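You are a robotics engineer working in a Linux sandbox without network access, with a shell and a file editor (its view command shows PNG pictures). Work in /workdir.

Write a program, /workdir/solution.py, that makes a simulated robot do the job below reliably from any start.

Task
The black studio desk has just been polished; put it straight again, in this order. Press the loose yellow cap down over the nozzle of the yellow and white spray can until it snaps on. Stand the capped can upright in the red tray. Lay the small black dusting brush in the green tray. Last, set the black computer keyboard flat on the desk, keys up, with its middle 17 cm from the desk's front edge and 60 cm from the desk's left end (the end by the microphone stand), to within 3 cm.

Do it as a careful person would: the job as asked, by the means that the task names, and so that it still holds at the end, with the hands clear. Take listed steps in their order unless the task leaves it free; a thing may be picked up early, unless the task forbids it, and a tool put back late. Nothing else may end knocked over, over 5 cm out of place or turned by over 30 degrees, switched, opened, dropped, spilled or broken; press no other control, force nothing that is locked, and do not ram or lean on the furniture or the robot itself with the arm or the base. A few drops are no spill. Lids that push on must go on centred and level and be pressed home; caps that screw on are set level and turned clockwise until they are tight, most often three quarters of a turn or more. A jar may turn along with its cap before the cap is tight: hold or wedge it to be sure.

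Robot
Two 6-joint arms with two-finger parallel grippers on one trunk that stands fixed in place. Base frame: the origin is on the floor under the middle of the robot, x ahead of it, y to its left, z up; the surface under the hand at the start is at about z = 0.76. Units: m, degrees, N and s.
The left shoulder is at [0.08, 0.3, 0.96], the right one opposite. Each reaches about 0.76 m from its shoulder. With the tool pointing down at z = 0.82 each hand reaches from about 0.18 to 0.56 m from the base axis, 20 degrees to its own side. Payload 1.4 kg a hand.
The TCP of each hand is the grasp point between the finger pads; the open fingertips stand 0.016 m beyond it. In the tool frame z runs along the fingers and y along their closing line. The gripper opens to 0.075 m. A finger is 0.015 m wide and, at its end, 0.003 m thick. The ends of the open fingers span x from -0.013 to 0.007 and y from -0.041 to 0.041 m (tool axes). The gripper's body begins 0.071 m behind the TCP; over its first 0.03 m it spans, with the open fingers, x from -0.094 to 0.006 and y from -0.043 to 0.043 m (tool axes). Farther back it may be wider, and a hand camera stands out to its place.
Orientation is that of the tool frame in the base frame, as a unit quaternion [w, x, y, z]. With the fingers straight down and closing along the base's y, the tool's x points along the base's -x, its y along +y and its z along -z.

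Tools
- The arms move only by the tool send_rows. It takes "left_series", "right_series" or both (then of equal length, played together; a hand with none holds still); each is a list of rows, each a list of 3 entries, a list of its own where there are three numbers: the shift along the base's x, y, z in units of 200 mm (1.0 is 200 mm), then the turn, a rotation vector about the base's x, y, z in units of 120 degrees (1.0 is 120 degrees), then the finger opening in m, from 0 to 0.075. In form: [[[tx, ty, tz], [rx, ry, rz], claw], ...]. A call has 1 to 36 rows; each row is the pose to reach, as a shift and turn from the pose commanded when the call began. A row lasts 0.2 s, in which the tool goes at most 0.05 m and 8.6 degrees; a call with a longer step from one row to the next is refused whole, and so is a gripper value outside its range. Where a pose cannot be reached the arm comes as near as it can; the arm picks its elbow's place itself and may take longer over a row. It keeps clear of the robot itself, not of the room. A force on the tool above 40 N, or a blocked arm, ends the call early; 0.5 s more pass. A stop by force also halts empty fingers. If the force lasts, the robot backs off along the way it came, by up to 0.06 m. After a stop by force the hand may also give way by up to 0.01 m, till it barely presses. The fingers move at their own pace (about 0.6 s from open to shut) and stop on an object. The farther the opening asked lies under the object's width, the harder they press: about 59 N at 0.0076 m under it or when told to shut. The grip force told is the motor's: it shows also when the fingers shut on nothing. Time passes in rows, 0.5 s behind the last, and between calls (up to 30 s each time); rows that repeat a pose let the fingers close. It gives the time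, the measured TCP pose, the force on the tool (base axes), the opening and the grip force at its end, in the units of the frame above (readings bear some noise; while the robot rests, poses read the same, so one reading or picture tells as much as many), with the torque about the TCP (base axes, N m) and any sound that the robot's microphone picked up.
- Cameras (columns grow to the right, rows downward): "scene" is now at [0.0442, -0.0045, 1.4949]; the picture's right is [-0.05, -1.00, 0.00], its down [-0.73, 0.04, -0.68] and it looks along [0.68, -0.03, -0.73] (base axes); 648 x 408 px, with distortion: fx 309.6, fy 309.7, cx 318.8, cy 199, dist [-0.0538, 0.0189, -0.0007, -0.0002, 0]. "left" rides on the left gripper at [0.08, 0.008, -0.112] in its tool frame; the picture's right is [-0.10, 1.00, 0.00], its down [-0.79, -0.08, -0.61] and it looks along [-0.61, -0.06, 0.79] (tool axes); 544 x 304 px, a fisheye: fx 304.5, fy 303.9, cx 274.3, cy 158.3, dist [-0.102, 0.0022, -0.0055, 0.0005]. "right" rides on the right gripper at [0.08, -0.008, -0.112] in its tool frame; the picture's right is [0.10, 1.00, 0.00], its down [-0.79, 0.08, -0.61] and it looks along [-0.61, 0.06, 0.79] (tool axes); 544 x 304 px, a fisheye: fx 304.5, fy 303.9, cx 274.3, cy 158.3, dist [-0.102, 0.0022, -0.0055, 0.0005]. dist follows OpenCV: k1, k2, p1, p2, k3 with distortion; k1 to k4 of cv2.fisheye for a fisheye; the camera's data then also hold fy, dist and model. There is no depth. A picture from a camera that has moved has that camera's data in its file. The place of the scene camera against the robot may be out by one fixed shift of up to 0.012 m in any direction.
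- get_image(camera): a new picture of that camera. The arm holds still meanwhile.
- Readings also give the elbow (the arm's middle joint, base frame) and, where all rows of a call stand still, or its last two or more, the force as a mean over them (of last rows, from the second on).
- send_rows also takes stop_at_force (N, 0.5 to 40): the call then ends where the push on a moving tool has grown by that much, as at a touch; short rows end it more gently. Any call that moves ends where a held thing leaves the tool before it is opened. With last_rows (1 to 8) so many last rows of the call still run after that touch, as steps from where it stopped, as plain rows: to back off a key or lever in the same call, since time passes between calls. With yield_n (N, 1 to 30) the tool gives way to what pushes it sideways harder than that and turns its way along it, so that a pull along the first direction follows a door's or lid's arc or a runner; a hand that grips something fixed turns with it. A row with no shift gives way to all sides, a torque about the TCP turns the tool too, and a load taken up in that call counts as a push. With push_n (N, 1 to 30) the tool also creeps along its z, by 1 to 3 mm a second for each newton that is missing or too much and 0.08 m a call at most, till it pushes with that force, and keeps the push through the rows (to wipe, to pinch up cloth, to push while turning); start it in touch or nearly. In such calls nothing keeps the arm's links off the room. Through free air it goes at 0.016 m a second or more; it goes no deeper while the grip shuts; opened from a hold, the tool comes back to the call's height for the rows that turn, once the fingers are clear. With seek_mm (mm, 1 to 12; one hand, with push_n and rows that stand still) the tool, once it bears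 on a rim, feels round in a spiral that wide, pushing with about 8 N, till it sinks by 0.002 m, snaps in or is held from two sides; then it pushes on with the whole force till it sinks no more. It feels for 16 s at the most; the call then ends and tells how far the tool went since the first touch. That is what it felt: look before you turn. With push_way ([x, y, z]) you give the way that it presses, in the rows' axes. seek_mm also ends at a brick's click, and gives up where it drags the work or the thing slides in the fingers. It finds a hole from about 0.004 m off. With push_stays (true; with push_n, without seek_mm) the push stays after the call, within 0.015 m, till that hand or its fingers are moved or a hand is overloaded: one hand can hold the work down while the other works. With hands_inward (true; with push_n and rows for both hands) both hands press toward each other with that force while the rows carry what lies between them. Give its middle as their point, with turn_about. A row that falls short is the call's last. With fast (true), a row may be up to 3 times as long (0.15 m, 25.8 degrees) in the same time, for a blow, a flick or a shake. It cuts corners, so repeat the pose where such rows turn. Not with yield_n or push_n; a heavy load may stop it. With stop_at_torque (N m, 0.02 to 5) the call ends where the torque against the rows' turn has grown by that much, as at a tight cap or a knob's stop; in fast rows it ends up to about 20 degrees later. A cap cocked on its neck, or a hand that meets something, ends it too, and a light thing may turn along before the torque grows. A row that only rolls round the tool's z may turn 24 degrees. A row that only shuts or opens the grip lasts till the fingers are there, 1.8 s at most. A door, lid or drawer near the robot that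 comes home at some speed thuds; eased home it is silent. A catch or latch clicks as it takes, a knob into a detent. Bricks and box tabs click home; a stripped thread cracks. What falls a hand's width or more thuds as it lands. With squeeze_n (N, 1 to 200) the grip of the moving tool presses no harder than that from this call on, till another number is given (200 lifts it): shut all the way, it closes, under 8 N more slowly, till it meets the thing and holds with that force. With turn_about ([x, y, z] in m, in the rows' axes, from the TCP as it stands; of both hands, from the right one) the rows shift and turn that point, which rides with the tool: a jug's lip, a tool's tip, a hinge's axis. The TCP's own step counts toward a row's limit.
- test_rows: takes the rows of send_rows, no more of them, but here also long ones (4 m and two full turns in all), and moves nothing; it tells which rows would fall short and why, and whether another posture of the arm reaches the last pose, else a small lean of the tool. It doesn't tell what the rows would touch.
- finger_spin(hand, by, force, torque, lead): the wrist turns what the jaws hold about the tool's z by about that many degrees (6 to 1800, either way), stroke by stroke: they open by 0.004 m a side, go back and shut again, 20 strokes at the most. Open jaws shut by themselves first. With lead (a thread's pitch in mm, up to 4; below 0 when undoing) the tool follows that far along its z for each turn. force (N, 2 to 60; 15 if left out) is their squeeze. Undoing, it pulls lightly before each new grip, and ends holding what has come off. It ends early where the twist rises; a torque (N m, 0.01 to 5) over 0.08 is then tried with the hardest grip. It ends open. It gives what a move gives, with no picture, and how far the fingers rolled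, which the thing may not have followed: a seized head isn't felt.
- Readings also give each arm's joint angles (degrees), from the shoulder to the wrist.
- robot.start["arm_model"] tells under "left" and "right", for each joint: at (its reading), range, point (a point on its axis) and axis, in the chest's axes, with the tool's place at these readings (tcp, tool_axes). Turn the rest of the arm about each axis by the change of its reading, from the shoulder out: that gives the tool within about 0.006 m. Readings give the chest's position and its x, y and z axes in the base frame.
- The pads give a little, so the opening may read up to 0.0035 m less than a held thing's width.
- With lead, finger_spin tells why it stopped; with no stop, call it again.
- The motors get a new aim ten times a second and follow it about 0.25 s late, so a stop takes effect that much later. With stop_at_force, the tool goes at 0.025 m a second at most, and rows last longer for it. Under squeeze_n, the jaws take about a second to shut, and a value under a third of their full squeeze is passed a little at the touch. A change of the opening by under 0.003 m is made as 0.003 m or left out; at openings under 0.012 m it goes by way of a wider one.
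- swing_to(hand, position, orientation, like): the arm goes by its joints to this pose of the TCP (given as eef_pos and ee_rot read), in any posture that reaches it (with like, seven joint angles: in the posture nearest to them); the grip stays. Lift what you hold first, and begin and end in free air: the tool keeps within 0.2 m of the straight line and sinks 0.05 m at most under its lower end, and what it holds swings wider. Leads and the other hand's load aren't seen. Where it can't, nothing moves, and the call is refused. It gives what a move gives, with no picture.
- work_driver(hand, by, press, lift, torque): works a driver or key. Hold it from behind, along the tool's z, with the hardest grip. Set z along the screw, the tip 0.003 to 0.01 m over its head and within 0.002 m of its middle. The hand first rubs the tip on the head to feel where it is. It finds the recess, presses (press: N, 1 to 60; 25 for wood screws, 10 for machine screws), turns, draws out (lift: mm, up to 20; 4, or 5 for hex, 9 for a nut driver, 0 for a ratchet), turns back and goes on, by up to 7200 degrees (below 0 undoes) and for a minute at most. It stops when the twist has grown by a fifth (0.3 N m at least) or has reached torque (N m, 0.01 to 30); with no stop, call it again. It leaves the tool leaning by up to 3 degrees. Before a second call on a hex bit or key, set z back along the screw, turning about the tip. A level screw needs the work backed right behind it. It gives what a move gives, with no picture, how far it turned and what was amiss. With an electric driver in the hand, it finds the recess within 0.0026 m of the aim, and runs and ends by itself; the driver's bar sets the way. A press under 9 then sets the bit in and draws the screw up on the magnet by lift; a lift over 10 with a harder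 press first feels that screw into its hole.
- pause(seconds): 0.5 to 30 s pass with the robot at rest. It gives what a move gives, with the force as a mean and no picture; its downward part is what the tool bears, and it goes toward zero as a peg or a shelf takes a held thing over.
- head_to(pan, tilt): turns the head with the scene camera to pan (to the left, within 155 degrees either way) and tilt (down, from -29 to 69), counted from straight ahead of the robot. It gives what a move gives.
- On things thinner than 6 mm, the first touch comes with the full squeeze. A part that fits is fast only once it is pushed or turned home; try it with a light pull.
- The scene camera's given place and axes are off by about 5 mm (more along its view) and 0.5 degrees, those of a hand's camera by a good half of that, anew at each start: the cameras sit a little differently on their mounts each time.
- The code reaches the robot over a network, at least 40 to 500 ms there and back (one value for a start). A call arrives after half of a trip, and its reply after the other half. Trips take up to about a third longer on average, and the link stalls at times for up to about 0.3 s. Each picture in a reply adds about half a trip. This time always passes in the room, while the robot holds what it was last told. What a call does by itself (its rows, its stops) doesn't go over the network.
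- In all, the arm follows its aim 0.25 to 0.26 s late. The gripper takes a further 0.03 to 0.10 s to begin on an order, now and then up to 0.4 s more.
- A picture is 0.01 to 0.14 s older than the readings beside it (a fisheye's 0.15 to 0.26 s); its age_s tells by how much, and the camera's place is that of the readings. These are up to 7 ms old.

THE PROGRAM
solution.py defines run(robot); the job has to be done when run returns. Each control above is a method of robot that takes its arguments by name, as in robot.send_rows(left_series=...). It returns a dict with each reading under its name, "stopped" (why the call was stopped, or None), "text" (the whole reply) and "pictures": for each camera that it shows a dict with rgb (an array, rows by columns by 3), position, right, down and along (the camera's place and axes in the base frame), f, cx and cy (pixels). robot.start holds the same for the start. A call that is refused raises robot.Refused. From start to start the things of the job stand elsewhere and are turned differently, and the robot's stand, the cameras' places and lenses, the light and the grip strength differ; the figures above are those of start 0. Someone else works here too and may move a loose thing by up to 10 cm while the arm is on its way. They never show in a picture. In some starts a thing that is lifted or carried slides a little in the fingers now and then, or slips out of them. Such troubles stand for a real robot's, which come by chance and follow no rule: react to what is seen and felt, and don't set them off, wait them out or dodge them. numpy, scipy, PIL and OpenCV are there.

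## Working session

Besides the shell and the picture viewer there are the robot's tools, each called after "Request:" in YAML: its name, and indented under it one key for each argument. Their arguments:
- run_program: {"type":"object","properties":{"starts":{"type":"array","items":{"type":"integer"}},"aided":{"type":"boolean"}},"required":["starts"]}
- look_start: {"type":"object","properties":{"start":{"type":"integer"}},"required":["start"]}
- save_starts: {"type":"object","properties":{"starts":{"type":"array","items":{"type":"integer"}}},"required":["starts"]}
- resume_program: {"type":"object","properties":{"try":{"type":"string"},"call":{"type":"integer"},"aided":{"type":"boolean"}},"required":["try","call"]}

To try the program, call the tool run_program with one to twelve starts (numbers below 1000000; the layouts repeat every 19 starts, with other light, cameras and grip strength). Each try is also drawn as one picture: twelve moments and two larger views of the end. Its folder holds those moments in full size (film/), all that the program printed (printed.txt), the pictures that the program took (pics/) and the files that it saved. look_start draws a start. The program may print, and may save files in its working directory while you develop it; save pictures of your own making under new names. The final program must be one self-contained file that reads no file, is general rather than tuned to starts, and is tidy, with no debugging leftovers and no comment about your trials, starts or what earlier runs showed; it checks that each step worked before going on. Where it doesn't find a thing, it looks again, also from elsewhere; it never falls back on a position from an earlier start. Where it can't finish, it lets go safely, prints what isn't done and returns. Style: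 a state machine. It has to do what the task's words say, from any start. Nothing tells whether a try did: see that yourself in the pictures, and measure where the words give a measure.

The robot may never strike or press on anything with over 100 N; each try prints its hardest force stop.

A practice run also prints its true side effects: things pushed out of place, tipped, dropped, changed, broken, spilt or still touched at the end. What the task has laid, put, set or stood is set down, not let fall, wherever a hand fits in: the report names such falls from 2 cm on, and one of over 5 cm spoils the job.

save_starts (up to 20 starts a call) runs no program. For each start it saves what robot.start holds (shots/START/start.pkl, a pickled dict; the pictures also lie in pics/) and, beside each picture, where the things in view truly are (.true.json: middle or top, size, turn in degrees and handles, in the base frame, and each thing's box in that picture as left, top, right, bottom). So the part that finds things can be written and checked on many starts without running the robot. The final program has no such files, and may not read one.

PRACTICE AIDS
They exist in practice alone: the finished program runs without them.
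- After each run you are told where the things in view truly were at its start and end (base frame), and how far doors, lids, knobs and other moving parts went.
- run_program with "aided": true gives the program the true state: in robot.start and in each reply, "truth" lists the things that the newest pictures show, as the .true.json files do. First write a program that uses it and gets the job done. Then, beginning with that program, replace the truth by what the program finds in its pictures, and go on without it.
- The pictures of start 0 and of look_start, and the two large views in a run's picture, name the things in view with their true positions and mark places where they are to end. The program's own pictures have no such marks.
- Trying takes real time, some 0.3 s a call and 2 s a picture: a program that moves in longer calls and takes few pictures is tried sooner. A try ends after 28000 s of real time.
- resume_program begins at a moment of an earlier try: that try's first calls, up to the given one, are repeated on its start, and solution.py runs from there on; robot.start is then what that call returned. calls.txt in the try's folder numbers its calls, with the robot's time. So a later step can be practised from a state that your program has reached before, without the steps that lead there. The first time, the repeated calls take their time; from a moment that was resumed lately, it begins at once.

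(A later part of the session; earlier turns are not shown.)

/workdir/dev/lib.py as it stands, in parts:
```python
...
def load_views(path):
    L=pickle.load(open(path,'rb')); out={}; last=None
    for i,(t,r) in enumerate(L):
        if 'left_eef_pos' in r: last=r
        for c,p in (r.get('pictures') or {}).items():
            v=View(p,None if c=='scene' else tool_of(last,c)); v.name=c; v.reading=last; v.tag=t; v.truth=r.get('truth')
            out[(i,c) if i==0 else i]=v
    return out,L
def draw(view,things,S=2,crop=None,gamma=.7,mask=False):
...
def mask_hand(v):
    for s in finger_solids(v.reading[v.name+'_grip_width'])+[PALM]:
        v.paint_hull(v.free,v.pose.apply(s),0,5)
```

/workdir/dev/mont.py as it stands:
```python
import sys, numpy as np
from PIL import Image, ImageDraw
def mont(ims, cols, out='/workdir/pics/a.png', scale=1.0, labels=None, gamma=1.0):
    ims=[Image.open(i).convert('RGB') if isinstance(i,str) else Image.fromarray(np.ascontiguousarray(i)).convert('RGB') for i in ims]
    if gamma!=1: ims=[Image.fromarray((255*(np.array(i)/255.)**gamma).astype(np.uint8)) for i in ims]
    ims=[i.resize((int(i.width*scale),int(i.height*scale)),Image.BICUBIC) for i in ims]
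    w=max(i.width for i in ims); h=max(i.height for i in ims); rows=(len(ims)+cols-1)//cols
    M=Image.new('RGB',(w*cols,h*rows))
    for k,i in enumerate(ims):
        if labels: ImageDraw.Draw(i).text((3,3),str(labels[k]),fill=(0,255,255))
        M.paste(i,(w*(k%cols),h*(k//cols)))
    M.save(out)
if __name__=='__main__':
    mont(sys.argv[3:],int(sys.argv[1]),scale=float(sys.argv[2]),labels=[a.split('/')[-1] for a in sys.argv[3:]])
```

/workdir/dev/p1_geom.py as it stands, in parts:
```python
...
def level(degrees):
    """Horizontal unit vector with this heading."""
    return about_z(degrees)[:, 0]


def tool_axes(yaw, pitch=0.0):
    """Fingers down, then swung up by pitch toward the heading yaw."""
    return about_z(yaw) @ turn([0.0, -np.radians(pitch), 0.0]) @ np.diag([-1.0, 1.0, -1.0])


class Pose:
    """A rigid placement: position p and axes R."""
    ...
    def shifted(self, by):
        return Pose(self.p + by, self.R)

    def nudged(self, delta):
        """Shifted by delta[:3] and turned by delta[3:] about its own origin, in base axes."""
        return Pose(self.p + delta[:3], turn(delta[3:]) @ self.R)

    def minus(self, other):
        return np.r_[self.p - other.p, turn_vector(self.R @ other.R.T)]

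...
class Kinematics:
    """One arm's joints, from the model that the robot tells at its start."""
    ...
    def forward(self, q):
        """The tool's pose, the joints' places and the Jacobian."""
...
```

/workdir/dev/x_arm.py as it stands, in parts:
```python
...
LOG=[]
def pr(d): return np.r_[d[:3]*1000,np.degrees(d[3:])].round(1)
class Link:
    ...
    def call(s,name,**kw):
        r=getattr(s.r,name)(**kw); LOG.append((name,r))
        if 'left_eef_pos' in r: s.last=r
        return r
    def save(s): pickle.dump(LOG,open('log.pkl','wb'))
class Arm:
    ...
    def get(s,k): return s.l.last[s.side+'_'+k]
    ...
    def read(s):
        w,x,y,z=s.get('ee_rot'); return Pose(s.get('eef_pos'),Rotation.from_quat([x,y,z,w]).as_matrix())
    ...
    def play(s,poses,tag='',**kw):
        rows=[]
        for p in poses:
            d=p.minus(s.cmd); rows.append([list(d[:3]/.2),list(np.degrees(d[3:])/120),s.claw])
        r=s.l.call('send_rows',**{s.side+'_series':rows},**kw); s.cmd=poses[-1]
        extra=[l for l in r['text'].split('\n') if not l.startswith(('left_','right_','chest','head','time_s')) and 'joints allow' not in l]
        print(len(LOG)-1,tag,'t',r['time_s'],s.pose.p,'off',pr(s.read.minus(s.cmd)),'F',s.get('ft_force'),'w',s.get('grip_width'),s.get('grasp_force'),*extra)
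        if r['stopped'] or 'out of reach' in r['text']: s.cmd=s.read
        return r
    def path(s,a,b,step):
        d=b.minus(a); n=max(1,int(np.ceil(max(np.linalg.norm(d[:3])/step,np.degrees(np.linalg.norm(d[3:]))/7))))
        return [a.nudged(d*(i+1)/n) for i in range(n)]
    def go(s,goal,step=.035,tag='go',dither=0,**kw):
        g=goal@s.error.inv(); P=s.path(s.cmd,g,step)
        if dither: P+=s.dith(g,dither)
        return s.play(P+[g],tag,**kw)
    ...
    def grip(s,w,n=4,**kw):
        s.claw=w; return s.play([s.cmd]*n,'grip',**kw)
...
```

View /workdir/pics/a.png

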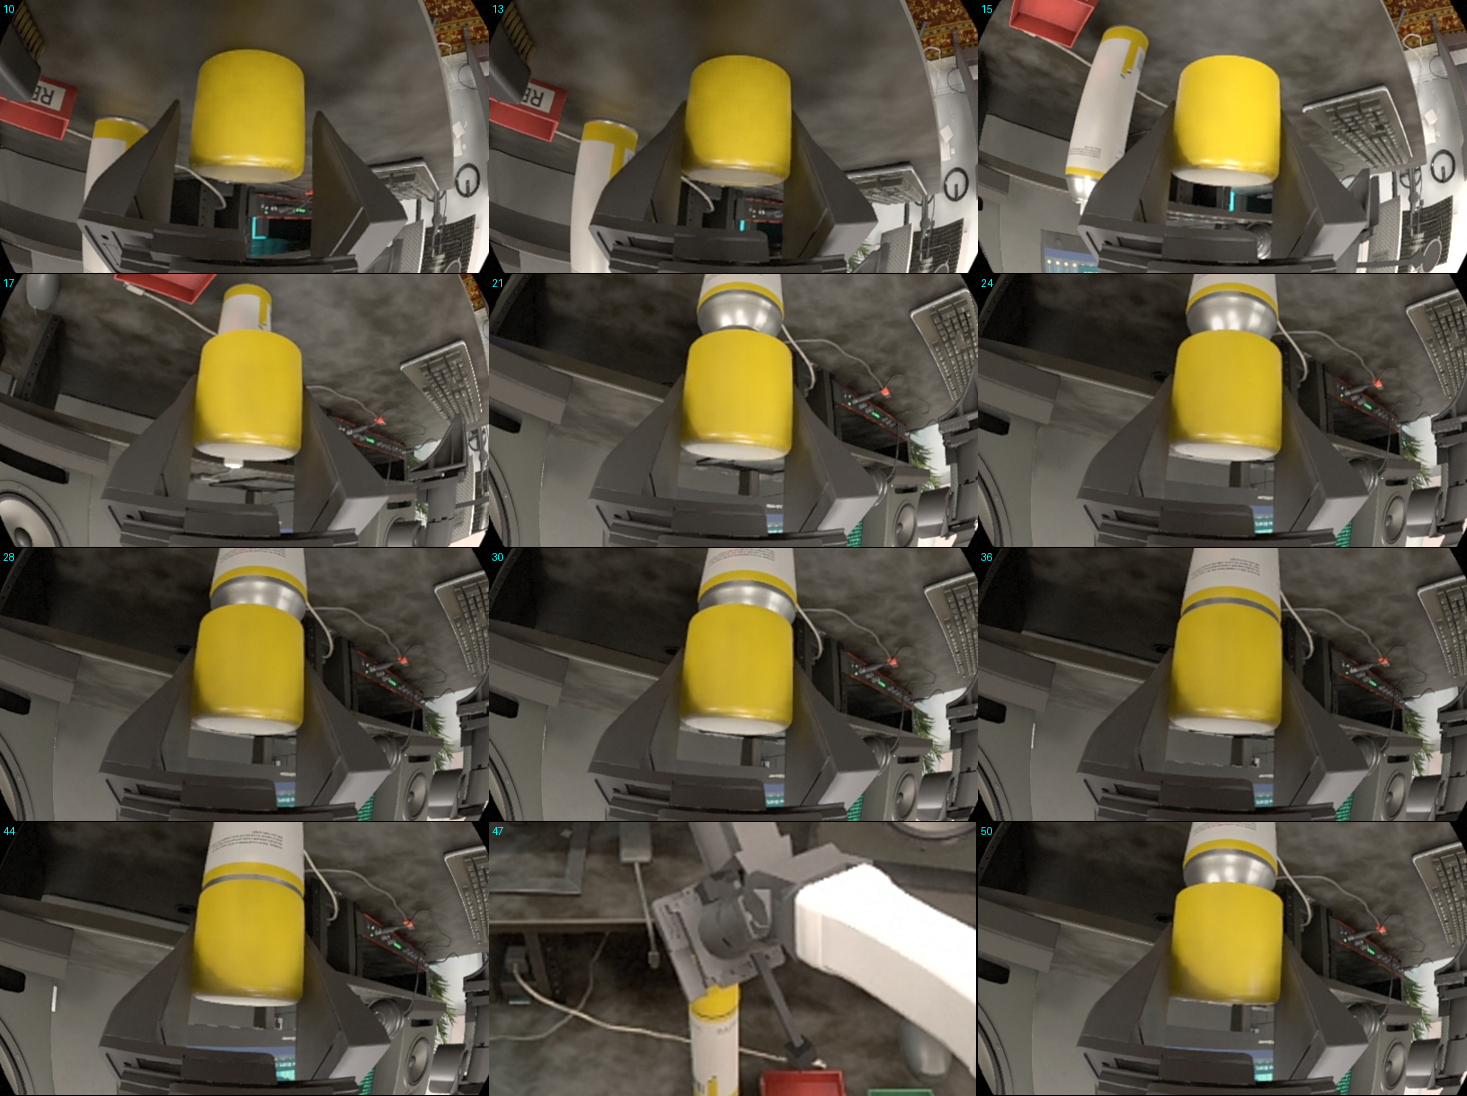

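```bash
cd /workdir/dev; cat > t10.py <<'EOF'
from lib import *
import re
V,L=load_views('../runs/004_start0/log.pkl')
K=Kinematics(L[0][1]['arm_model']['right'],np.array(L[0][1]['chest position']))
D=[];T=[]
for line in open('../runs/004_start0/printed.txt'):
    m=re.match(r'(\d+) (\w+) t .* off \[(.*?)\]',line)
    if not m: continue
    i=int(m[1]); off=np.array(m[3].split(),float); off=np.r_[off[:3]/1000,np.radians(off[3:])]
    r=L[i][1]; q=np.array(r['right_joint angles'])[K.keep]; tool,_,J=K.forward(q)
    dq=-np.linalg.solve(J,off); tau=-J.T@np.r_[r['right_ft_force'],r['right_ft_torque']]
    D.append(dq);T.append(tau)
    if i>17: print(i,q,np.degrees(dq).round(1),tau.round(2))
    if i==19: print(r['text'].split('\n')[17:19])
D=np.array(D);T=np.array(T)
for sl in (slice(0,10),slice(11,None)):
    print([np.polyfit(D[sl,j],T[sl,j],1).round(2) for j in range(6)])
ims=[]
for k in (15,17,21,36):
    v=V[k]; mask_hand(v); v.pose=Pose(); 
    ims.append(draw(v,[],3,(180,10,380,230),gamma=1))
mont(ims,4,scale=.62)
EOF
python3 t10.py
```

```text
18 [31.2 20.8 79.5 46.4 93.3 -1. ] [-0.4 -0.8 -0.5  0.3 -0.3 -0.2] [ 0.02 -1.14 -0.91 -0.21  0.01 -0.01]
19 [30.8 56.  17.8 71.1 93.1 -1.1] [-0.1  4.8 -8.4  4.6 -0.3 -0.3] [ 0.16  0.01 -0.46 -0.85 -0.07  0.  ]
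["right hand out of reach, approached as far as the arm can: row 3 (row 3: the arm can't take that pose from this posture; short by 0.003 m and 0.0 degrees)", "right joints allow a turn about the tool's z of: [120.0, -120.0]"]
20 [30.6 53.9 27.7 66.  92.8 -1.5] [ 0.1 -1.4  0.7 -1.   0.1  0.2] [-0.15 -1.38 -1.52 -1.31  0.02 -0.08]
22 [30.6 48.3 43.2 54.1 92.9 -1.5] [ 0.1 -2.7  1.7 -1.8  0.3  0. ] [ 0.42 -0.19  0.74  1.06 -0.1   0.02]
23 [30.6 45.8 45.5 52.2 93.  -1.5] [ 0.1 -1.2 -0.5 -0.3  0.3 -0.1] [-0.71  1.59  3.37  3.21  0.24 -0.05]
26 [30.7 44.7 50.4 47.8 93.1 -2. ] [ 0.2 -1.2 -0.3 -0.6  0.6  0.2] [ 0.05  1.62  3.22  2.85  0.01 -0.01]
27 [30.8 44.8 50.3 47.9 93.6 -1.9] [ 0.1 -1.2  0.  -0.9  0.2  0.2] [ 0.29 -0.99 -1.1  -0.73 -0.07  0.02]
29 [30.8 44.8 51.4 46.8 93.6 -1.9] [ 0.1 -1.2  0.4 -1.   0.1  0.2] [-0.67  0.97  1.65  1.36  0.2  -0.02]
31 [30.7 44.6 53.2 45.4 93.7 -1.9] [ 0.2 -1.4  0.1 -0.9  0.2  0.3] [ 0.42 -0.72 -0.39 -0.05 -0.05 -0.02]
33 [30.9 44.2 54.4 44.1 93.8 -1.8] [ 0.  -1.1  0.5 -1.   0.1  0.3] [ 0.24  0.77  1.4   1.15 -0.05  0.05]
35 [30.9 44.  55.  42.8 93.8 -1.8] [ 0.  -1.   1.2 -1.   0.2  0.3] [-0.25  2.6   3.08  2.02  0.09 -0.01]
37 [30.9 43.1 56.8 41.4 93.8 -1.8] [-0.  -0.1  0.5 -0.5  0.   0.2] [-0.3   1.45  1.59  0.95  0.11 -0.01]
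39 [30.8 42.7 57.8 39.6 93.8 -1.8] [ 0.   0.1  0.9 -0.   0.2  0.2] [-0.29  2.91  2.94  1.63  0.1  -0.02]
41 [30.8 42.3 58.9 38.3 93.8 -1.8] [0.2 0.4 1.1 0.1 0.3 0.3] [-0.74  2.83  2.32  0.99  0.23 -0.04]
43 [30.8 42.3 59.5 36.7 93.8 -1.8] [0.1 0.5 1.4 0.8 0.2 0.3] [-0.39  3.28  3.15  1.65  0.1  -0.02]
45 [30.8 42.3 60.3 34.9 93.8 -1.8] [0.1 0.5 1.7 1.4 0.3 0.3] [-0.35  3.79  3.71  1.98  0.08 -0.02]
48 [30.8 42.2 60.3 34.9 93.8 -1.8] [0.1 0.5 1.7 1.4 0.3 0.3] [-0.11  3.72  3.59  1.91 -0.01  0.01]
49 [30.8 43.2 53.  45.6 93.7 -1.8] [ 0.1  0.4 -1.3  0.2  0.1  0.2] [ 0.01 -1.46 -2.56 -2.12 -0.01  0.01]
[array([2.27, 0.06]), array([10.63, -0.05]), array([52.46, -0.17]), array([-18.27,  -0.35]), array([ 2.09, -0.03]), array([3.46, 0.01])]
[array([-46.7 ,  -0.08]), array([11.68,  1.29]), array([20.21,  1.43]), array([-7.3 ,  0.92]), array([6.15, 0.03]), array([-0.03, -0.01])]
```

View /workdir/pics/a.png

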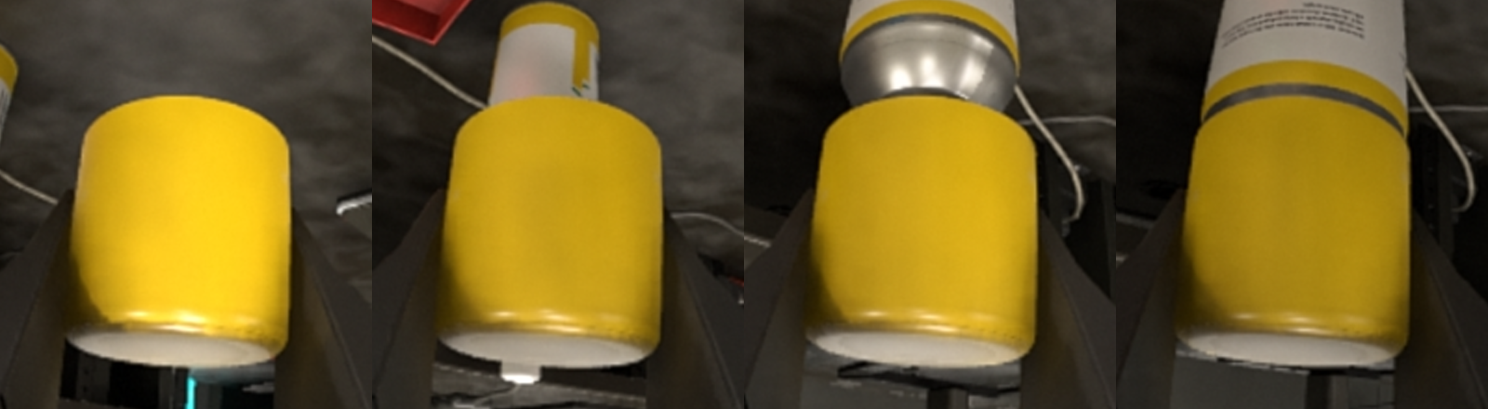

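```bash
cd /workdir/dev; sed -n 43,52p ../runs/004_start0/printed.txt | cut -c1-150; sed -n 33,36p ../runs/004_start0/calls.txt; cat > e2.py <<'EOF'
def run(robot):
    l=Link(robot)
    try: body(l)
    finally: l.save()
def body(l):
    a=Arm(l,'right'); a.claw=0
    def look():
        v=a.look(); r=LOG[-1][1]
        print('    ',[(t['name'][:5],t['centre'],t['tilt']) for t in r['truth'] if t['name'] in ('lid','furniture polish can')])
    look()
    for f in (8,14,20,28):
        a.play([a.cmd]*14,'push %d'%f,push_n=f,push_way=[0,0,-1],push_stays=True); print('    q',a.get('joint angles')); look()
    a.play([a.cmd.shifted([0,0,.001])]*3,'rest'); look()
    a.play(a.path(a.cmd,a.cmd.shifted([0,0,.03]),.01),'up'); look()
EOF
cat p1_geom.py p2_vision.py p3_shapes.py x_arm.py e2.py > ../solution.py
```

```text
   cap [ 0.5497 -0.0231  0.9344] [-0.2 -0.2] in hand [17.6265  1.5247 21.7891] [0.64 0.63] [0.45 0.87] sd [1.2 0.9 1.1 0.7 0.9 1.5] [1.  0.7 1.3 1.4 1
31 down t 27.3 [ 0.5512 -0.0242  0.9549] off [ -1.9  -2.6 -13.7  -1.1   1.8   0.2] F [0.8, -0.4, -1.3] w 0.0562 18.2
32   error [ 4.8  1.4 -2.1 -2.3  0.7  2.1]
   cap [ 0.5455 -0.0226  0.9262] [0.6 1.3] in hand [17.437   1.7445 22.2503] [0.62 0.74] [0.47 0.95] sd [1.1 0.8 1.  0.6 0.9 1.5] [1.1 0.7 1.1 1.1 1.4
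33 down t 28.7 [ 0.5469 -0.0217  0.9536] off [-2.  -1.1 -9.6 -0.9  1.4  0.3] F [4.3, 1.9, 1.4] w 0.0562 17.9
34   error [ 5.2  0.6 -2.6 -2.   0.7  2. ]
   cap [ 0.5455 -0.0225  0.9258] [-0.6  0.6] in hand [17.3969  1.3884 21.8917] [0.62 0.64] [0.47 0.93] sd [1.1 0.7 1.  0.6 0.9 1.5] [1.  0.7 1.3 1.5 1
35 down t 30.0 [ 0.549  -0.0214  0.9544] off [ 0.2  0.2 -3.9 -0.4  0.7  0.3] F [6.0, 3.9, 4.8] w 0.0562 18.4
36   error [ 7.5  0.3 -3.3 -2.1  0.7  2.1]
   cap [ 0.5464 -0.0222  0.9258] [-2.  -0.4] in hand [17.0731  1.5063 21.7737] [0.62 0.64] [0.47 0.93] sd [1.1 0.8 0.9 0.7 0.9 1.5] [1.  0.7 1.3 1.5 1
33 28.7 s send_rows
34 28.7 s get_image
35 30.0 s send_rows
36 30.1 s get_image
```

Request:
resume_program:
  try: "004_start0"
  call: 33
  aided: true

```text
start 0: the program ran to its end; ended at 46 s after 13 calls; force stops 0; side effects: polish aerosol/cap is still touched; picture: runs/005_start0/film.png
truly, at the start (base frame, m): furniture polish can middle [0.547, -0.022, 0.857], turned 81.0 degrees; reject tray top [0.53, -0.13, 0.763], turned -90.0 degrees; dusting brush middle [0.413, -0.145, 0.777], turned -149.0 degrees; tested tray top [0.48, -0.25, 0.763], turned 0.0 degrees; computer keyboard middle [0.418, 0.46, 0.768], turned -91.0 degrees; studio desk middle [0.71, -0.522, 0.384], turned -90.0 degrees; keypad five key middle [0.406, 0.297, 0.784], slid to -0.0 (shut 0.0, open 0.004); keypad two key middle [0.387, 0.297, 0.784], slid to -0.0 (shut 0.0, open 0.004); keypad six key middle [0.405, 0.278, 0.784], slid to -0.0 (shut 0.0, open 0.004); keypad four key middle [0.406, 0.315, 0.784], slid to -0.0 (shut 0.0, open 0.004); keypad three key middle [0.387, 0.278, 0.784], slid to -0.0 (shut 0.0, open 0.004); keypad one key middle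 [0.387, 0.315, 0.784], slid to -0.0 (shut 0.0, open 0.004); keypad eight key middle [0.424, 0.296, 0.784], slid to -0.0 (shut 0.0, open 0.004); keypad zero key middle [0.368, 0.306, 0.784], slid to -0.0 (shut 0.0, open 0.004); keypad nine key middle [0.424, 0.278, 0.784], slid to -0.0 (shut 0.0, open 0.004); keypad seven key middle [0.425, 0.315, 0.784], slid to -0.0 (shut 0.0, open 0.004)
truly, at the end (base frame, m): furniture polish can middle [0.594, 0.004, 0.859], turned 83.0 degrees; reject tray top [0.53, -0.13, 0.763], turned -90.0 degrees; dusting brush middle [0.413, -0.145, 0.777], turned -149.0 degrees; tested tray top [0.48, -0.25, 0.763], turned 0.0 degrees; computer keyboard middle [0.418, 0.46, 0.768], turned -91.0 degrees; studio desk middle [0.71, -0.522, 0.384], turned -90.0 degrees; lid middle [0.632, 0.027, 0.941], turned -92.0 degrees; usb hub plug middle [0.674, 0.056, 0.878], turned -90.0 degrees; usb hub lead middle [0.721, 0.067, 0.928]; keypad five key middle [0.406, 0.297, 0.784], slid to -0.0 (shut 0.0, open 0.004); keypad two key middle [0.387, 0.297, 0.784], slid to -0.0 (shut 0.0, open 0.004); keypad four key middle [0.406, 0.315, 0.784], slid to -0.0 (shut 0.0, open 0.004); keypad six key middle [0.405, 0.278, 0.784], slid to -0.0 (shut 0.0, open 0.004); keypad one key middle [0.387, 0.315, 0.784], slid to -0.0 (shut 0.0, open 0.004); keypad three key middle [0.387, 0.278, 0.784], slid to -0.0 (shut 0.0, open 0.004); keypad eight key middle [0.424, 0.296, 0.784], slid to -0.0 (shut 0.0, open 0.004)
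truly, parts that move: keypad five key slides from 0 (shut) to 4 (open) mm: -0 at the start, -0 to -0 on the way, -0 at the end; keypad two key slides from 0 (shut) to 4 (open) mm: -0 at the start, -0 to -0 on the way, -0 at the end; keypad six key slides from 0 (shut) to 4 (open) mm: -0 at the start, -0 to -0 on the way, -0 at the end; keypad four key slides from 0 (shut) to 4 (open) mm: -0 at the start, -0 to -0 on the way, -0 at the end; keypad three key slides from 0 (shut) to 4 (open) mm: -0 at the start, -0 to -0 on the way, -0 at the end; keypad one key slides from 0 (shut) to 4 (open) mm: -0 at the start, -0 to -0 on the way, -0 at the end; keypad eight key slides from 0 (shut) to 4 (open) mm: -0 at the start, -0 to -0 on the way, -0 at the end; keypad zero key slides from 0 (shut) to 4 (open) mm: -0 at the start, -0 to -0 on the way, -0 at the end
     [('furni', [0.552, -0.023, 0.857], 0), ('lid', [0.552, -0.022, 0.951], 1)]
2 push 8 t 32.1 [ 0.5615 -0.0141  0.9543] off [ 9.6  6.2 -0.6  2.4 -4.  -0. ] F [3.6, 1.7, 6.1] w 0.0562 18.1
    q [30.9, 42.1, 0.0, 60.4, 35.4, 93.8, -1.7]
     [('furni', [0.557, -0.019, 0.859], 4), ('lid', [0.561, -0.016, 0.952], 2)]
4 push 14 t 35.6 [ 0.5822 -0.0011  0.9518] off [ 30.3  19.2  -3.1   6.6 -11.    0. ] F [2.0, 0.6, 9.7] w 0.0559 17.2
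    q [31.0, 41.2, 0.0, 67.0, 21.6, 93.8, -1.7]
     [('furni', [0.569, -0.012, 0.861], 11), ('lid', [0.583, -0.002, 0.953], 9)]
6 push 20 t 39.5 [0.6161 0.019  0.9506] off [ 64.2  39.3  -4.3  13.  -21.7  -0.1] F [-0.5, 0.0, -0.2] w 0.0556 16.0 stops so far: 1 stopped in row 14 (right hand): the arm was blocked; the commanded pose is now the measured one
    q [31.0, 43.4, 0.0, 72.3, 1.7, 93.9, -1.7]
     [('furni', [0.586, 0.0, 0.861], 23), ('lid', [0.615, 0.017, 0.951], 20)]
8 push 28 t 43.0 [0.636  0.0313 0.9344] off [ 19.9  12.3 -16.2   5.   -8.3   0.1] F [2.0, 0.9, 6.1] w 0.0556 15.6 stops so far: 1
    q [31.0, 47.2, 0.0, 77.6, -17.2, 93.9, -1.7]
     [('furni', [0.597, 0.006, 0.859], 30), ('lid', [0.636, 0.03, 0.941], 26)]
10 rest t 44.2 [0.6362 0.0315 0.9343] off [ 20.1  12.5 -17.3   5.3  -8.7   0.1] F [-0.8, -0.2, 7.2] w 0.0556 15.7 stops so far: 1
     [('furni', [0.597, 0.006, 0.858], 30), ('lid', [0.637, 0.03, 0.941], 26)]
12 up t 45.7 [0.6312 0.0279 0.9369] off [ 15.1   8.9 -44.7   3.8  -6.5   0.1] F [7.5, 5.0, 2.8] w 0.0556 15.3 stops so far: 1
     [('furni', [0.594, 0.004, 0.859], 28), ('lid', [0.632, 0.027, 0.941], 29)]
```

```bash
cd /workdir/dev; cat > e2.py <<'EOF'
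def run(robot):
    l=Link(robot)
    try: body(l,robot)
    finally: l.save()
MODEL=%r
def body(l,robot):
    a=Arm(l,'right'); a.claw=0
    K=Kinematics(MODEL,np.array([0,0.0003,0.9601]))
    def look():
        v=a.look(); r=LOG[-1][1]
        print('    ',[(t['name'][:5],t['centre'],t['tilt']) for t in r['truth'] if t['name'] in ('lid','furniture polish can')])
    q0=np.array(a.get('joint angles'))[K.keep]; T0,_,J=K.forward(q0); R0=a.read
    kp=np.array([80,80,80,10,10,10.])
    fix=np.zeros(6)
    for f in (2,4,6,8,10,12,14,16,18,20,23,26,29,32):
        dq=np.degrees(J.T@np.r_[0,0,-f,0,0,0]/kp)+fix
        g=R0.nudged(K.forward(q0+dq)[0].minus(T0))
        r=a.play(a.path(a.cmd,g,.01)+[g],'F %%d'%%f)
        d=a.read.minus(R0); q=np.array(a.get('joint angles'))[K.keep]
        print('    drift',pr(d),'dq',(q0+dq-q).round(1),a.get('ft_torque'))
        if f%%4==0: look()
        if r['stopped'] or np.hypot(*d[:2])>.012 or 'click' in r['text']: break
        d[2]=0; fix-=0.7*np.degrees(np.linalg.solve(J,d))
    look()
    a.play(a.path(a.cmd,R0,.01),'rest'); look()
    a.play(a.path(a.cmd,a.cmd.shifted([0,0,.04]),.01),'up'); look()
EOF
python3 - <<'EOF'
import pickle
m=pickle.load(open('../shots/0/start.pkl','rb'))['arm_model']['right']
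s=open('e2.py').read()%(m,)
open('e2.py','w').write(s)
EOF
cat p1_geom.py p2_vision.py p3_shapes.py x_arm.py e2.py > ../solution.py
```

```text
(no output)
```

Request:
resume_program:
  try: "004_start0"
  call: 33
  aided: true

```text
start 0: the program ran to its end; ended at 47 s after 22 calls; force stops 0; side effects: polish aerosol is still touched; polish aerosol/cap is still touched; picture: runs/006_start0/film.png
truly, at the start (base frame, m): furniture polish can middle [0.547, -0.022, 0.857], turned 81.0 degrees; reject tray top [0.53, -0.13, 0.763], turned -90.0 degrees; dusting brush middle [0.413, -0.145, 0.777], turned -149.0 degrees; tested tray top [0.48, -0.25, 0.763], turned 0.0 degrees; computer keyboard middle [0.418, 0.46, 0.768], turned -91.0 degrees; studio desk middle [0.71, -0.522, 0.384], turned -90.0 degrees; keypad five key middle [0.406, 0.297, 0.784], slid to -0.0 (shut 0.0, open 0.004); keypad two key middle [0.387, 0.297, 0.784], slid to -0.0 (shut 0.0, open 0.004); keypad six key middle [0.405, 0.278, 0.784], slid to -0.0 (shut 0.0, open 0.004); keypad four key middle [0.406, 0.315, 0.784], slid to -0.0 (shut 0.0, open 0.004); keypad three key middle [0.387, 0.278, 0.784], slid to -0.0 (shut 0.0, open 0.004); keypad one key middle [0.387, 0.315, 0.784], slid to -0.0 (shut 0.0, open 0.004); keypad eight key middle [0.424, 0.296, 0.784], slid to -0.0 (shut 0.0, open 0.004); keypad zero key middle [0.368, 0.306, 0.784], slid to -0.0 (shut 0.0, open 0.004); keypad nine key middle [0.424, 0.278, 0.784], slid to -0.0 (shut 0.0, open 0.004); keypad seven key middle [0.425, 0.315, 0.784], slid to -0.0 (shut 0.0, open 0.004)
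truly, at the end (base frame, m): furniture polish can middle [0.534, -0.033, 0.896], turned 84.0 degrees; reject tray top [0.53, -0.13, 0.763], turned -90.0 degrees; dusting brush middle [0.413, -0.145, 0.777], turned -149.0 degrees; tested tray top [0.48, -0.25, 0.763], turned 0.0 degrees; computer keyboard middle [0.418, 0.46, 0.768], turned -91.0 degrees; studio desk middle [0.71, -0.522, 0.384], turned -90.0 degrees; lid middle [0.54, -0.027, 0.988], turned -95.0 degrees; keypad five key middle [0.406, 0.297, 0.784], slid to -0.0 (shut 0.0, open 0.004); keypad two key middle [0.387, 0.297, 0.784], slid to -0.0 (shut 0.0, open 0.004); keypad four key middle [0.406, 0.315, 0.784], slid to -0.0 (shut 0.0, open 0.004); keypad six key middle [0.405, 0.278, 0.784], slid to -0.0 (shut 0.0, open 0.004); keypad one key middle [0.387, 0.315, 0.784], slid to -0.0 (shut 0.0, open 0.004); keypad three key middle [0.387, 0.278, 0.784], slid to -0.0 (shut 0.0, open 0.004); keypad eight key middle [0.424, 0.296, 0.784], slid to -0.0 (shut 0.0, open 0.004); keypad zero key middle [0.368, 0.306, 0.784], slid to -0.0 (shut 0.0, open 0.004); keypad seven key middle [0.425, 0.315, 0.784], slid to -0.0 (shut 0.0, open 0.004)
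truly, parts that move: keypad five key slides from 0 (shut) to 4 (open) mm: -0 at the start, -0 to -0 on the way, -0 at the end; keypad two key slides from 0 (shut) to 4 (open) mm: -0 at the start, -0 to -0 on the way, -0 at the end; keypad six key slides from 0 (shut) to 4 (open) mm: -0 at the start, -0 to -0 on the way, -0 at the end; keypad four key slides from 0 (shut) to 4 (open) mm: -0 at the start, -0 to -0 on the way, -0 at the end; keypad three key slides from 0 (shut) to 4 (open) mm: -0 at the start, -0 to -0 on the way, -0 at the end; keypad one key slides from 0 (shut) to 4 (open) mm: -0 at the start, -0 to -0 on the way, -0 at the end; keypad eight key slides from 0 (shut) to 4 (open) mm: -0 at the start, -0 to -0 on the way, -0 at the end; keypad zero key slides from 0 (shut) to 4 (open) mm: -0 at the start, -0 to -0 on the way, -0 at the end
 0.0562 18.2
    drift [-1.6 -0.1 -3.4 -0.   0.5  0. ] dq [ 0.2  4.5  1.5  5.6  0.1 -0. ] [0.07, 0.11, 0.06]
8 F 12 t 35.8 [ 0.5501 -0.0208  0.9507] off [ 33.4  18.2  68.7   7.1 -11.7  -0.2] F [-3.7, -2.7, 9.7] w 0.0562 18.3
    drift [-1.8 -0.5 -4.2 -0.2  0.6 -0. ] dq [ 0.2  5.1  2.3  6.3  0.1 -0. ] [0.1, 0.08, 0.05]
     [('furni', [0.552, -0.023, 0.857], 0), ('lid', [0.551, -0.022, 0.951], 1)]
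10 F 14 t 37.1 [ 0.5502 -0.0208  0.9497] off [ 39.9  22.   78.8   8.2 -13.7  -0.3] F [0.8, 0.6, 14.5] w 0.0562 17.8
    drift [-1.7 -0.5 -5.2 -0.1  0.4 -0. ] dq [ 0.2  6.1  2.3  7.7 -0.1 -0.1] [0.08, 0.14, 0.04]
11 F 16 t 38.2 [ 0.5492 -0.0209  0.9483] off [ 45.6  25.9  88.    9.2 -15.4  -0.1] F [-0.5, -0.5, 14.5] w 0.0562 18.1 heard: snap
    drift [-2.7 -0.6 -6.6 -0.3  0.7  0.2] dq [ 0.2  6.8  2.9  8.3 -0.1 -0. ] [0.19, 0.21, 0.03]
     [('furni', [0.552, -0.022, 0.858], 0), ('lid', [0.551, -0.022, 0.95], 1)]
13 F 18 t 39.5 [ 0.5491 -0.0209  0.9471] off [ 51.7  29.9  97.4  10.4 -17.   -0.3] F [-3.6, -3.2, 16.4] w 0.0562 18.0
    drift [-2.8 -0.6 -7.8 -0.1  0.9 -0. ] dq [ 0.1  7.5  3.6  9.   0.1 -0.2] [0.31, 0.1, 0.07]
14 F 20 t 40.7 [ 0.5489 -0.0211  0.9463] off [ 57.8  33.8 106.9  11.7 -19.   -0.4] F [-4.7, -3.5, 18.6] w 0.0562 18.8
    drift [-3.  -0.8 -8.6  0.1  0.6 -0.1] dq [ 0.2  8.6  3.5 10.1  0.2 -0.3] [0.31, 0.0, 0.07]
     [('furni', [0.552, -0.023, 0.858], 0), ('lid', [0.552, -0.022, 0.95], 0)]
16 F 23 t 41.9 [ 0.5485 -0.0221  0.9433] off [ 68.   39.3 118.   13.2 -21.3  -0.5] F [-2.3, -1.8, 22.4] w 0.0562 18.8
    drift [ -3.4  -1.8 -11.6  -0.3   1.2  -0.1] dq [ 0.3  9.6  4.4 11.2  0.2 -0.4] [0.27, 0.0, 0.03]
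17 F 26 t 44.1 [ 0.5571 -0.0167  0.9413] off [ 87.4  50.9 130.1  16.7 -25.6  -1.1] F [2.2, 0.7, 1.8] w 0.0556 13.8 stops so far: 1 stopped in row 3 (right hand): the arm was blocked (hand on something outside); the commanded pose is now the measured one
    drift [  5.2   3.6 -13.6   1.6  -0.5  -0.3] dq [ 0.5 10.3  4.6 15.6  0.8 -1. ] [0.07, -0.13, 0.0]
     [('furni', [0.557, -0.019, 0.858], 0), ('lid', [0.557, -0.018, 0.95], 0)]
19 rest t 45.1 [ 0.5435 -0.0237  0.9434] off [ -8.4  -3.4 -11.5  -1.2   2.4   0.2] F [-0.7, -1.4, -1.2] w 0.0556 13.8 stops so far: 1
     [('furni', [0.54, -0.03, 0.859], 4), ('lid', [0.544, -0.025, 0.951], 4)]
21 up t 46.9 [ 0.5398 -0.026   0.9803] off [-12.1  -5.7 -14.6  -2.1   3.6   0.2] F [-12.3, -8.3, -7.7] w 0.0556 13.4 stops so far: 1
     [('furni', [0.534, -0.033, 0.896], 5), ('lid', [0.54, -0.027, 0.988], 5)]
```

```bash
cd /workdir; cut -c1-250 runs/006_start0/printed.txt | head -24
```

```text
1 F 2 t 29.8 [ 0.5516 -0.0211  0.9536] off [ 5.7  2.4 11.7  1.3 -2.2 -0. ] F [-3.5, -2.4, 0.2] w 0.0562 18.0
    drift [-0.3 -0.8 -1.3  0.1  0.   0. ] dq [ 0.1  1.2 -0.4  1.9 -0.   0.1] [0.0, 0.01, 0.01]
2 F 4 t 31.0 [ 0.5499 -0.0217  0.9534] off [10.1  4.6 24.   2.4 -4.2 -0.1] F [0.7, 0.6, 3.4] w 0.0562 17.6
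    drift [-2.  -1.4 -1.5 -0.1  0.2 -0. ] dq [ 0.2  2.3 -0.4  3.1 -0.   0.1] [-0.01, 0.09, 0.03]
     [('furni', [0.551, -0.023, 0.858], 0), ('lid', [0.55, -0.023, 0.951], 1)]
4 F 6 t 32.2 [ 0.5496 -0.0213  0.9528] off [15.   7.6 35.7  3.6 -6.1 -0. ] F [-8.2, -5.8, 2.4] w 0.0562 18.1
    drift [-2.3 -1.  -2.1 -0.1  0.5  0.1] dq [ 0.1  3.3 -0.2  4.1  0.   0.1] [0.07, 0.14, 0.01]
5 F 8 t 33.4 [ 0.5509 -0.0214  0.952 ] off [21.6 10.5 47.   4.7 -8.  -0.1] F [0.7, 0.0, 7.5] w 0.0562 17.7
    drift [-1.  -1.1 -2.9 -0.1  0.5 -0. ] dq [0.2 3.8 0.7 4.8 0.1 0.1] [0.06, 0.1, 0.03]
     [('furni', [0.552, -0.023, 0.857], 0), ('lid', [0.551, -0.022, 0.951], 1)]
7 F 10 t 34.7 [ 0.5503 -0.0204  0.9515] off [27.4 14.6 58.2  6.  -9.8 -0.1] F [1.9, 0.0, 8.3] w 0.0562 18.2
    drift [-1.6 -0.1 -3.4 -0.   0.5  0. ] dq [ 0.2  4.5  1.5  5.6  0.1 -0. ] [0.07, 0.11, 0.06]
8 F 12 t 35.8 [ 0.5501 -0.0208  0.9507] off [ 33.4  18.2  68.7   7.1 -11.7  -0.2] F [-3.7, -2.7, 9.7] w 0.0562 18.3
    drift [-1.8 -0.5 -4.2 -0.2  0.6 -0. ] dq [ 0.2  5.1  2.3  6.3  0.1 -0. ] [0.1, 0.08, 0.05]
     [('furni', [0.552, -0.023, 0.857], 0), ('lid', [0.551, -0.022, 0.951], 1)]
10 F 14 t 37.1 [ 0.5502 -0.0208  0.9497] off [ 39.9  22.   78.8   8.2 -13.7  -0.3] F [0.8, 0.6, 14.5] w 0.0562 17.8
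    drift [-1.7 -0.5 -5.2 -0.1  0.4 -0. ] dq [ 0.2  6.1  2.3  7.7 -0.1 -0.1] [0.08, 0.14, 0.04]
11 F 16 t 38.2 [ 0.5492 -0.0209  0.9483] off [ 45.6  25.9  88.    9.2 -15.4  -0.1] F [-0.5, -0.5, 14.5] w 0.0562 18.1 heard: snap
    drift [-2.7 -0.6 -6.6 -0.3  0.7  0.2] dq [ 0.2  6.8  2.9  8.3 -0.1 -0. ] [0.19, 0.21, 0.03]
     [('furni', [0.552, -0.022, 0.858], 0), ('lid', [0.551, -0.022, 0.95], 1)]
13 F 18 t 39.5 [ 0.5491 -0.0209  0.9471] off [ 51.7  29.9  97.4  10.4 -17.   -0.3] F [-3.6, -3.2, 16.4] w 0.0562 18.0
    drift [-2.8 -0.6 -7.8 -0.1  0.9 -0. ] dq [ 0.1  7.5  3.6  9.   0.1 -0.2] [0.31, 0.1, 0.07]
14 F 20 t 40.7 [ 0.5489 -0.0211  0.9463] off [ 57.8  33.8 106.9  11.7 -19.   -0.4] F [-4.7, -3.5, 18.6] w 0.0562 18.8
    drift [-3.  -0.8 -8.6  0.1  0.6 -0.1] dq [ 0.2  8.6  3.5 10.1  0.2 -0.3] [0.31, 0.0, 0.07]
```

```bash
cd /workdir/dev; cat > e3.py <<'EOF'
def run(robot):
    l=Link(robot)
    try: body(l,robot)
    finally: l.save()
def polar(side,a,r,z,pitch=0):
    return Pose(np.array([.06,.3*side,z])+r*level(a),tool_axes(a,pitch))
def body(l,robot):
    R=Arm(l,'right'); L=Arm(l,'left')
    R.go(polar(-1,0,.3,.96)); R.go(polar(-1,-30,.3,.96))
    L.go(polar(1,0,.3,.97)); 
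    L.play([polar(1,a,.26,.97) for a in np.linspace(6,84,14)])
    l.call('head_to',pan=-10,tilt=55); l.call('get_image',camera='scene')
    l.call('head_to',pan=38,tilt=52); l.call('get_image',camera='scene')
    if abs(robot.start['head pan, tilt'][0]+2.9)<.05:
        l.call('head_to',pan=0,tilt=50)
        L.play([polar(1,a,.26,.97) for a in np.linspace(78,0,14)])
        R.go(polar(-1,0,.3,1.0)); R.go(Pose([.33,-.13,1.0],tool_axes(0,0)))
        L.go(Pose([.33,.2,1.08],tool_axes(-20,30))); L.go(Pose([.33,.1,1.1],tool_axes(-80,50)))
        L.look(); R.grip(0.03); L.look();  l.call('get_image',camera='scene')
        R.go(Pose([.33,-.13,1.0],tool_axes(80,0))); L.look(); R.grip(.075); L.look(); R.grip(0); L.look()
EOF
cat p1_geom.py p2_vision.py p3_shapes.py x_arm.py e3.py | sed "s/^        print(len(LOG)-1,tag/        if extra: print(len(LOG)-1,tag/" > ../solution.py
```

```text
(no output)
```

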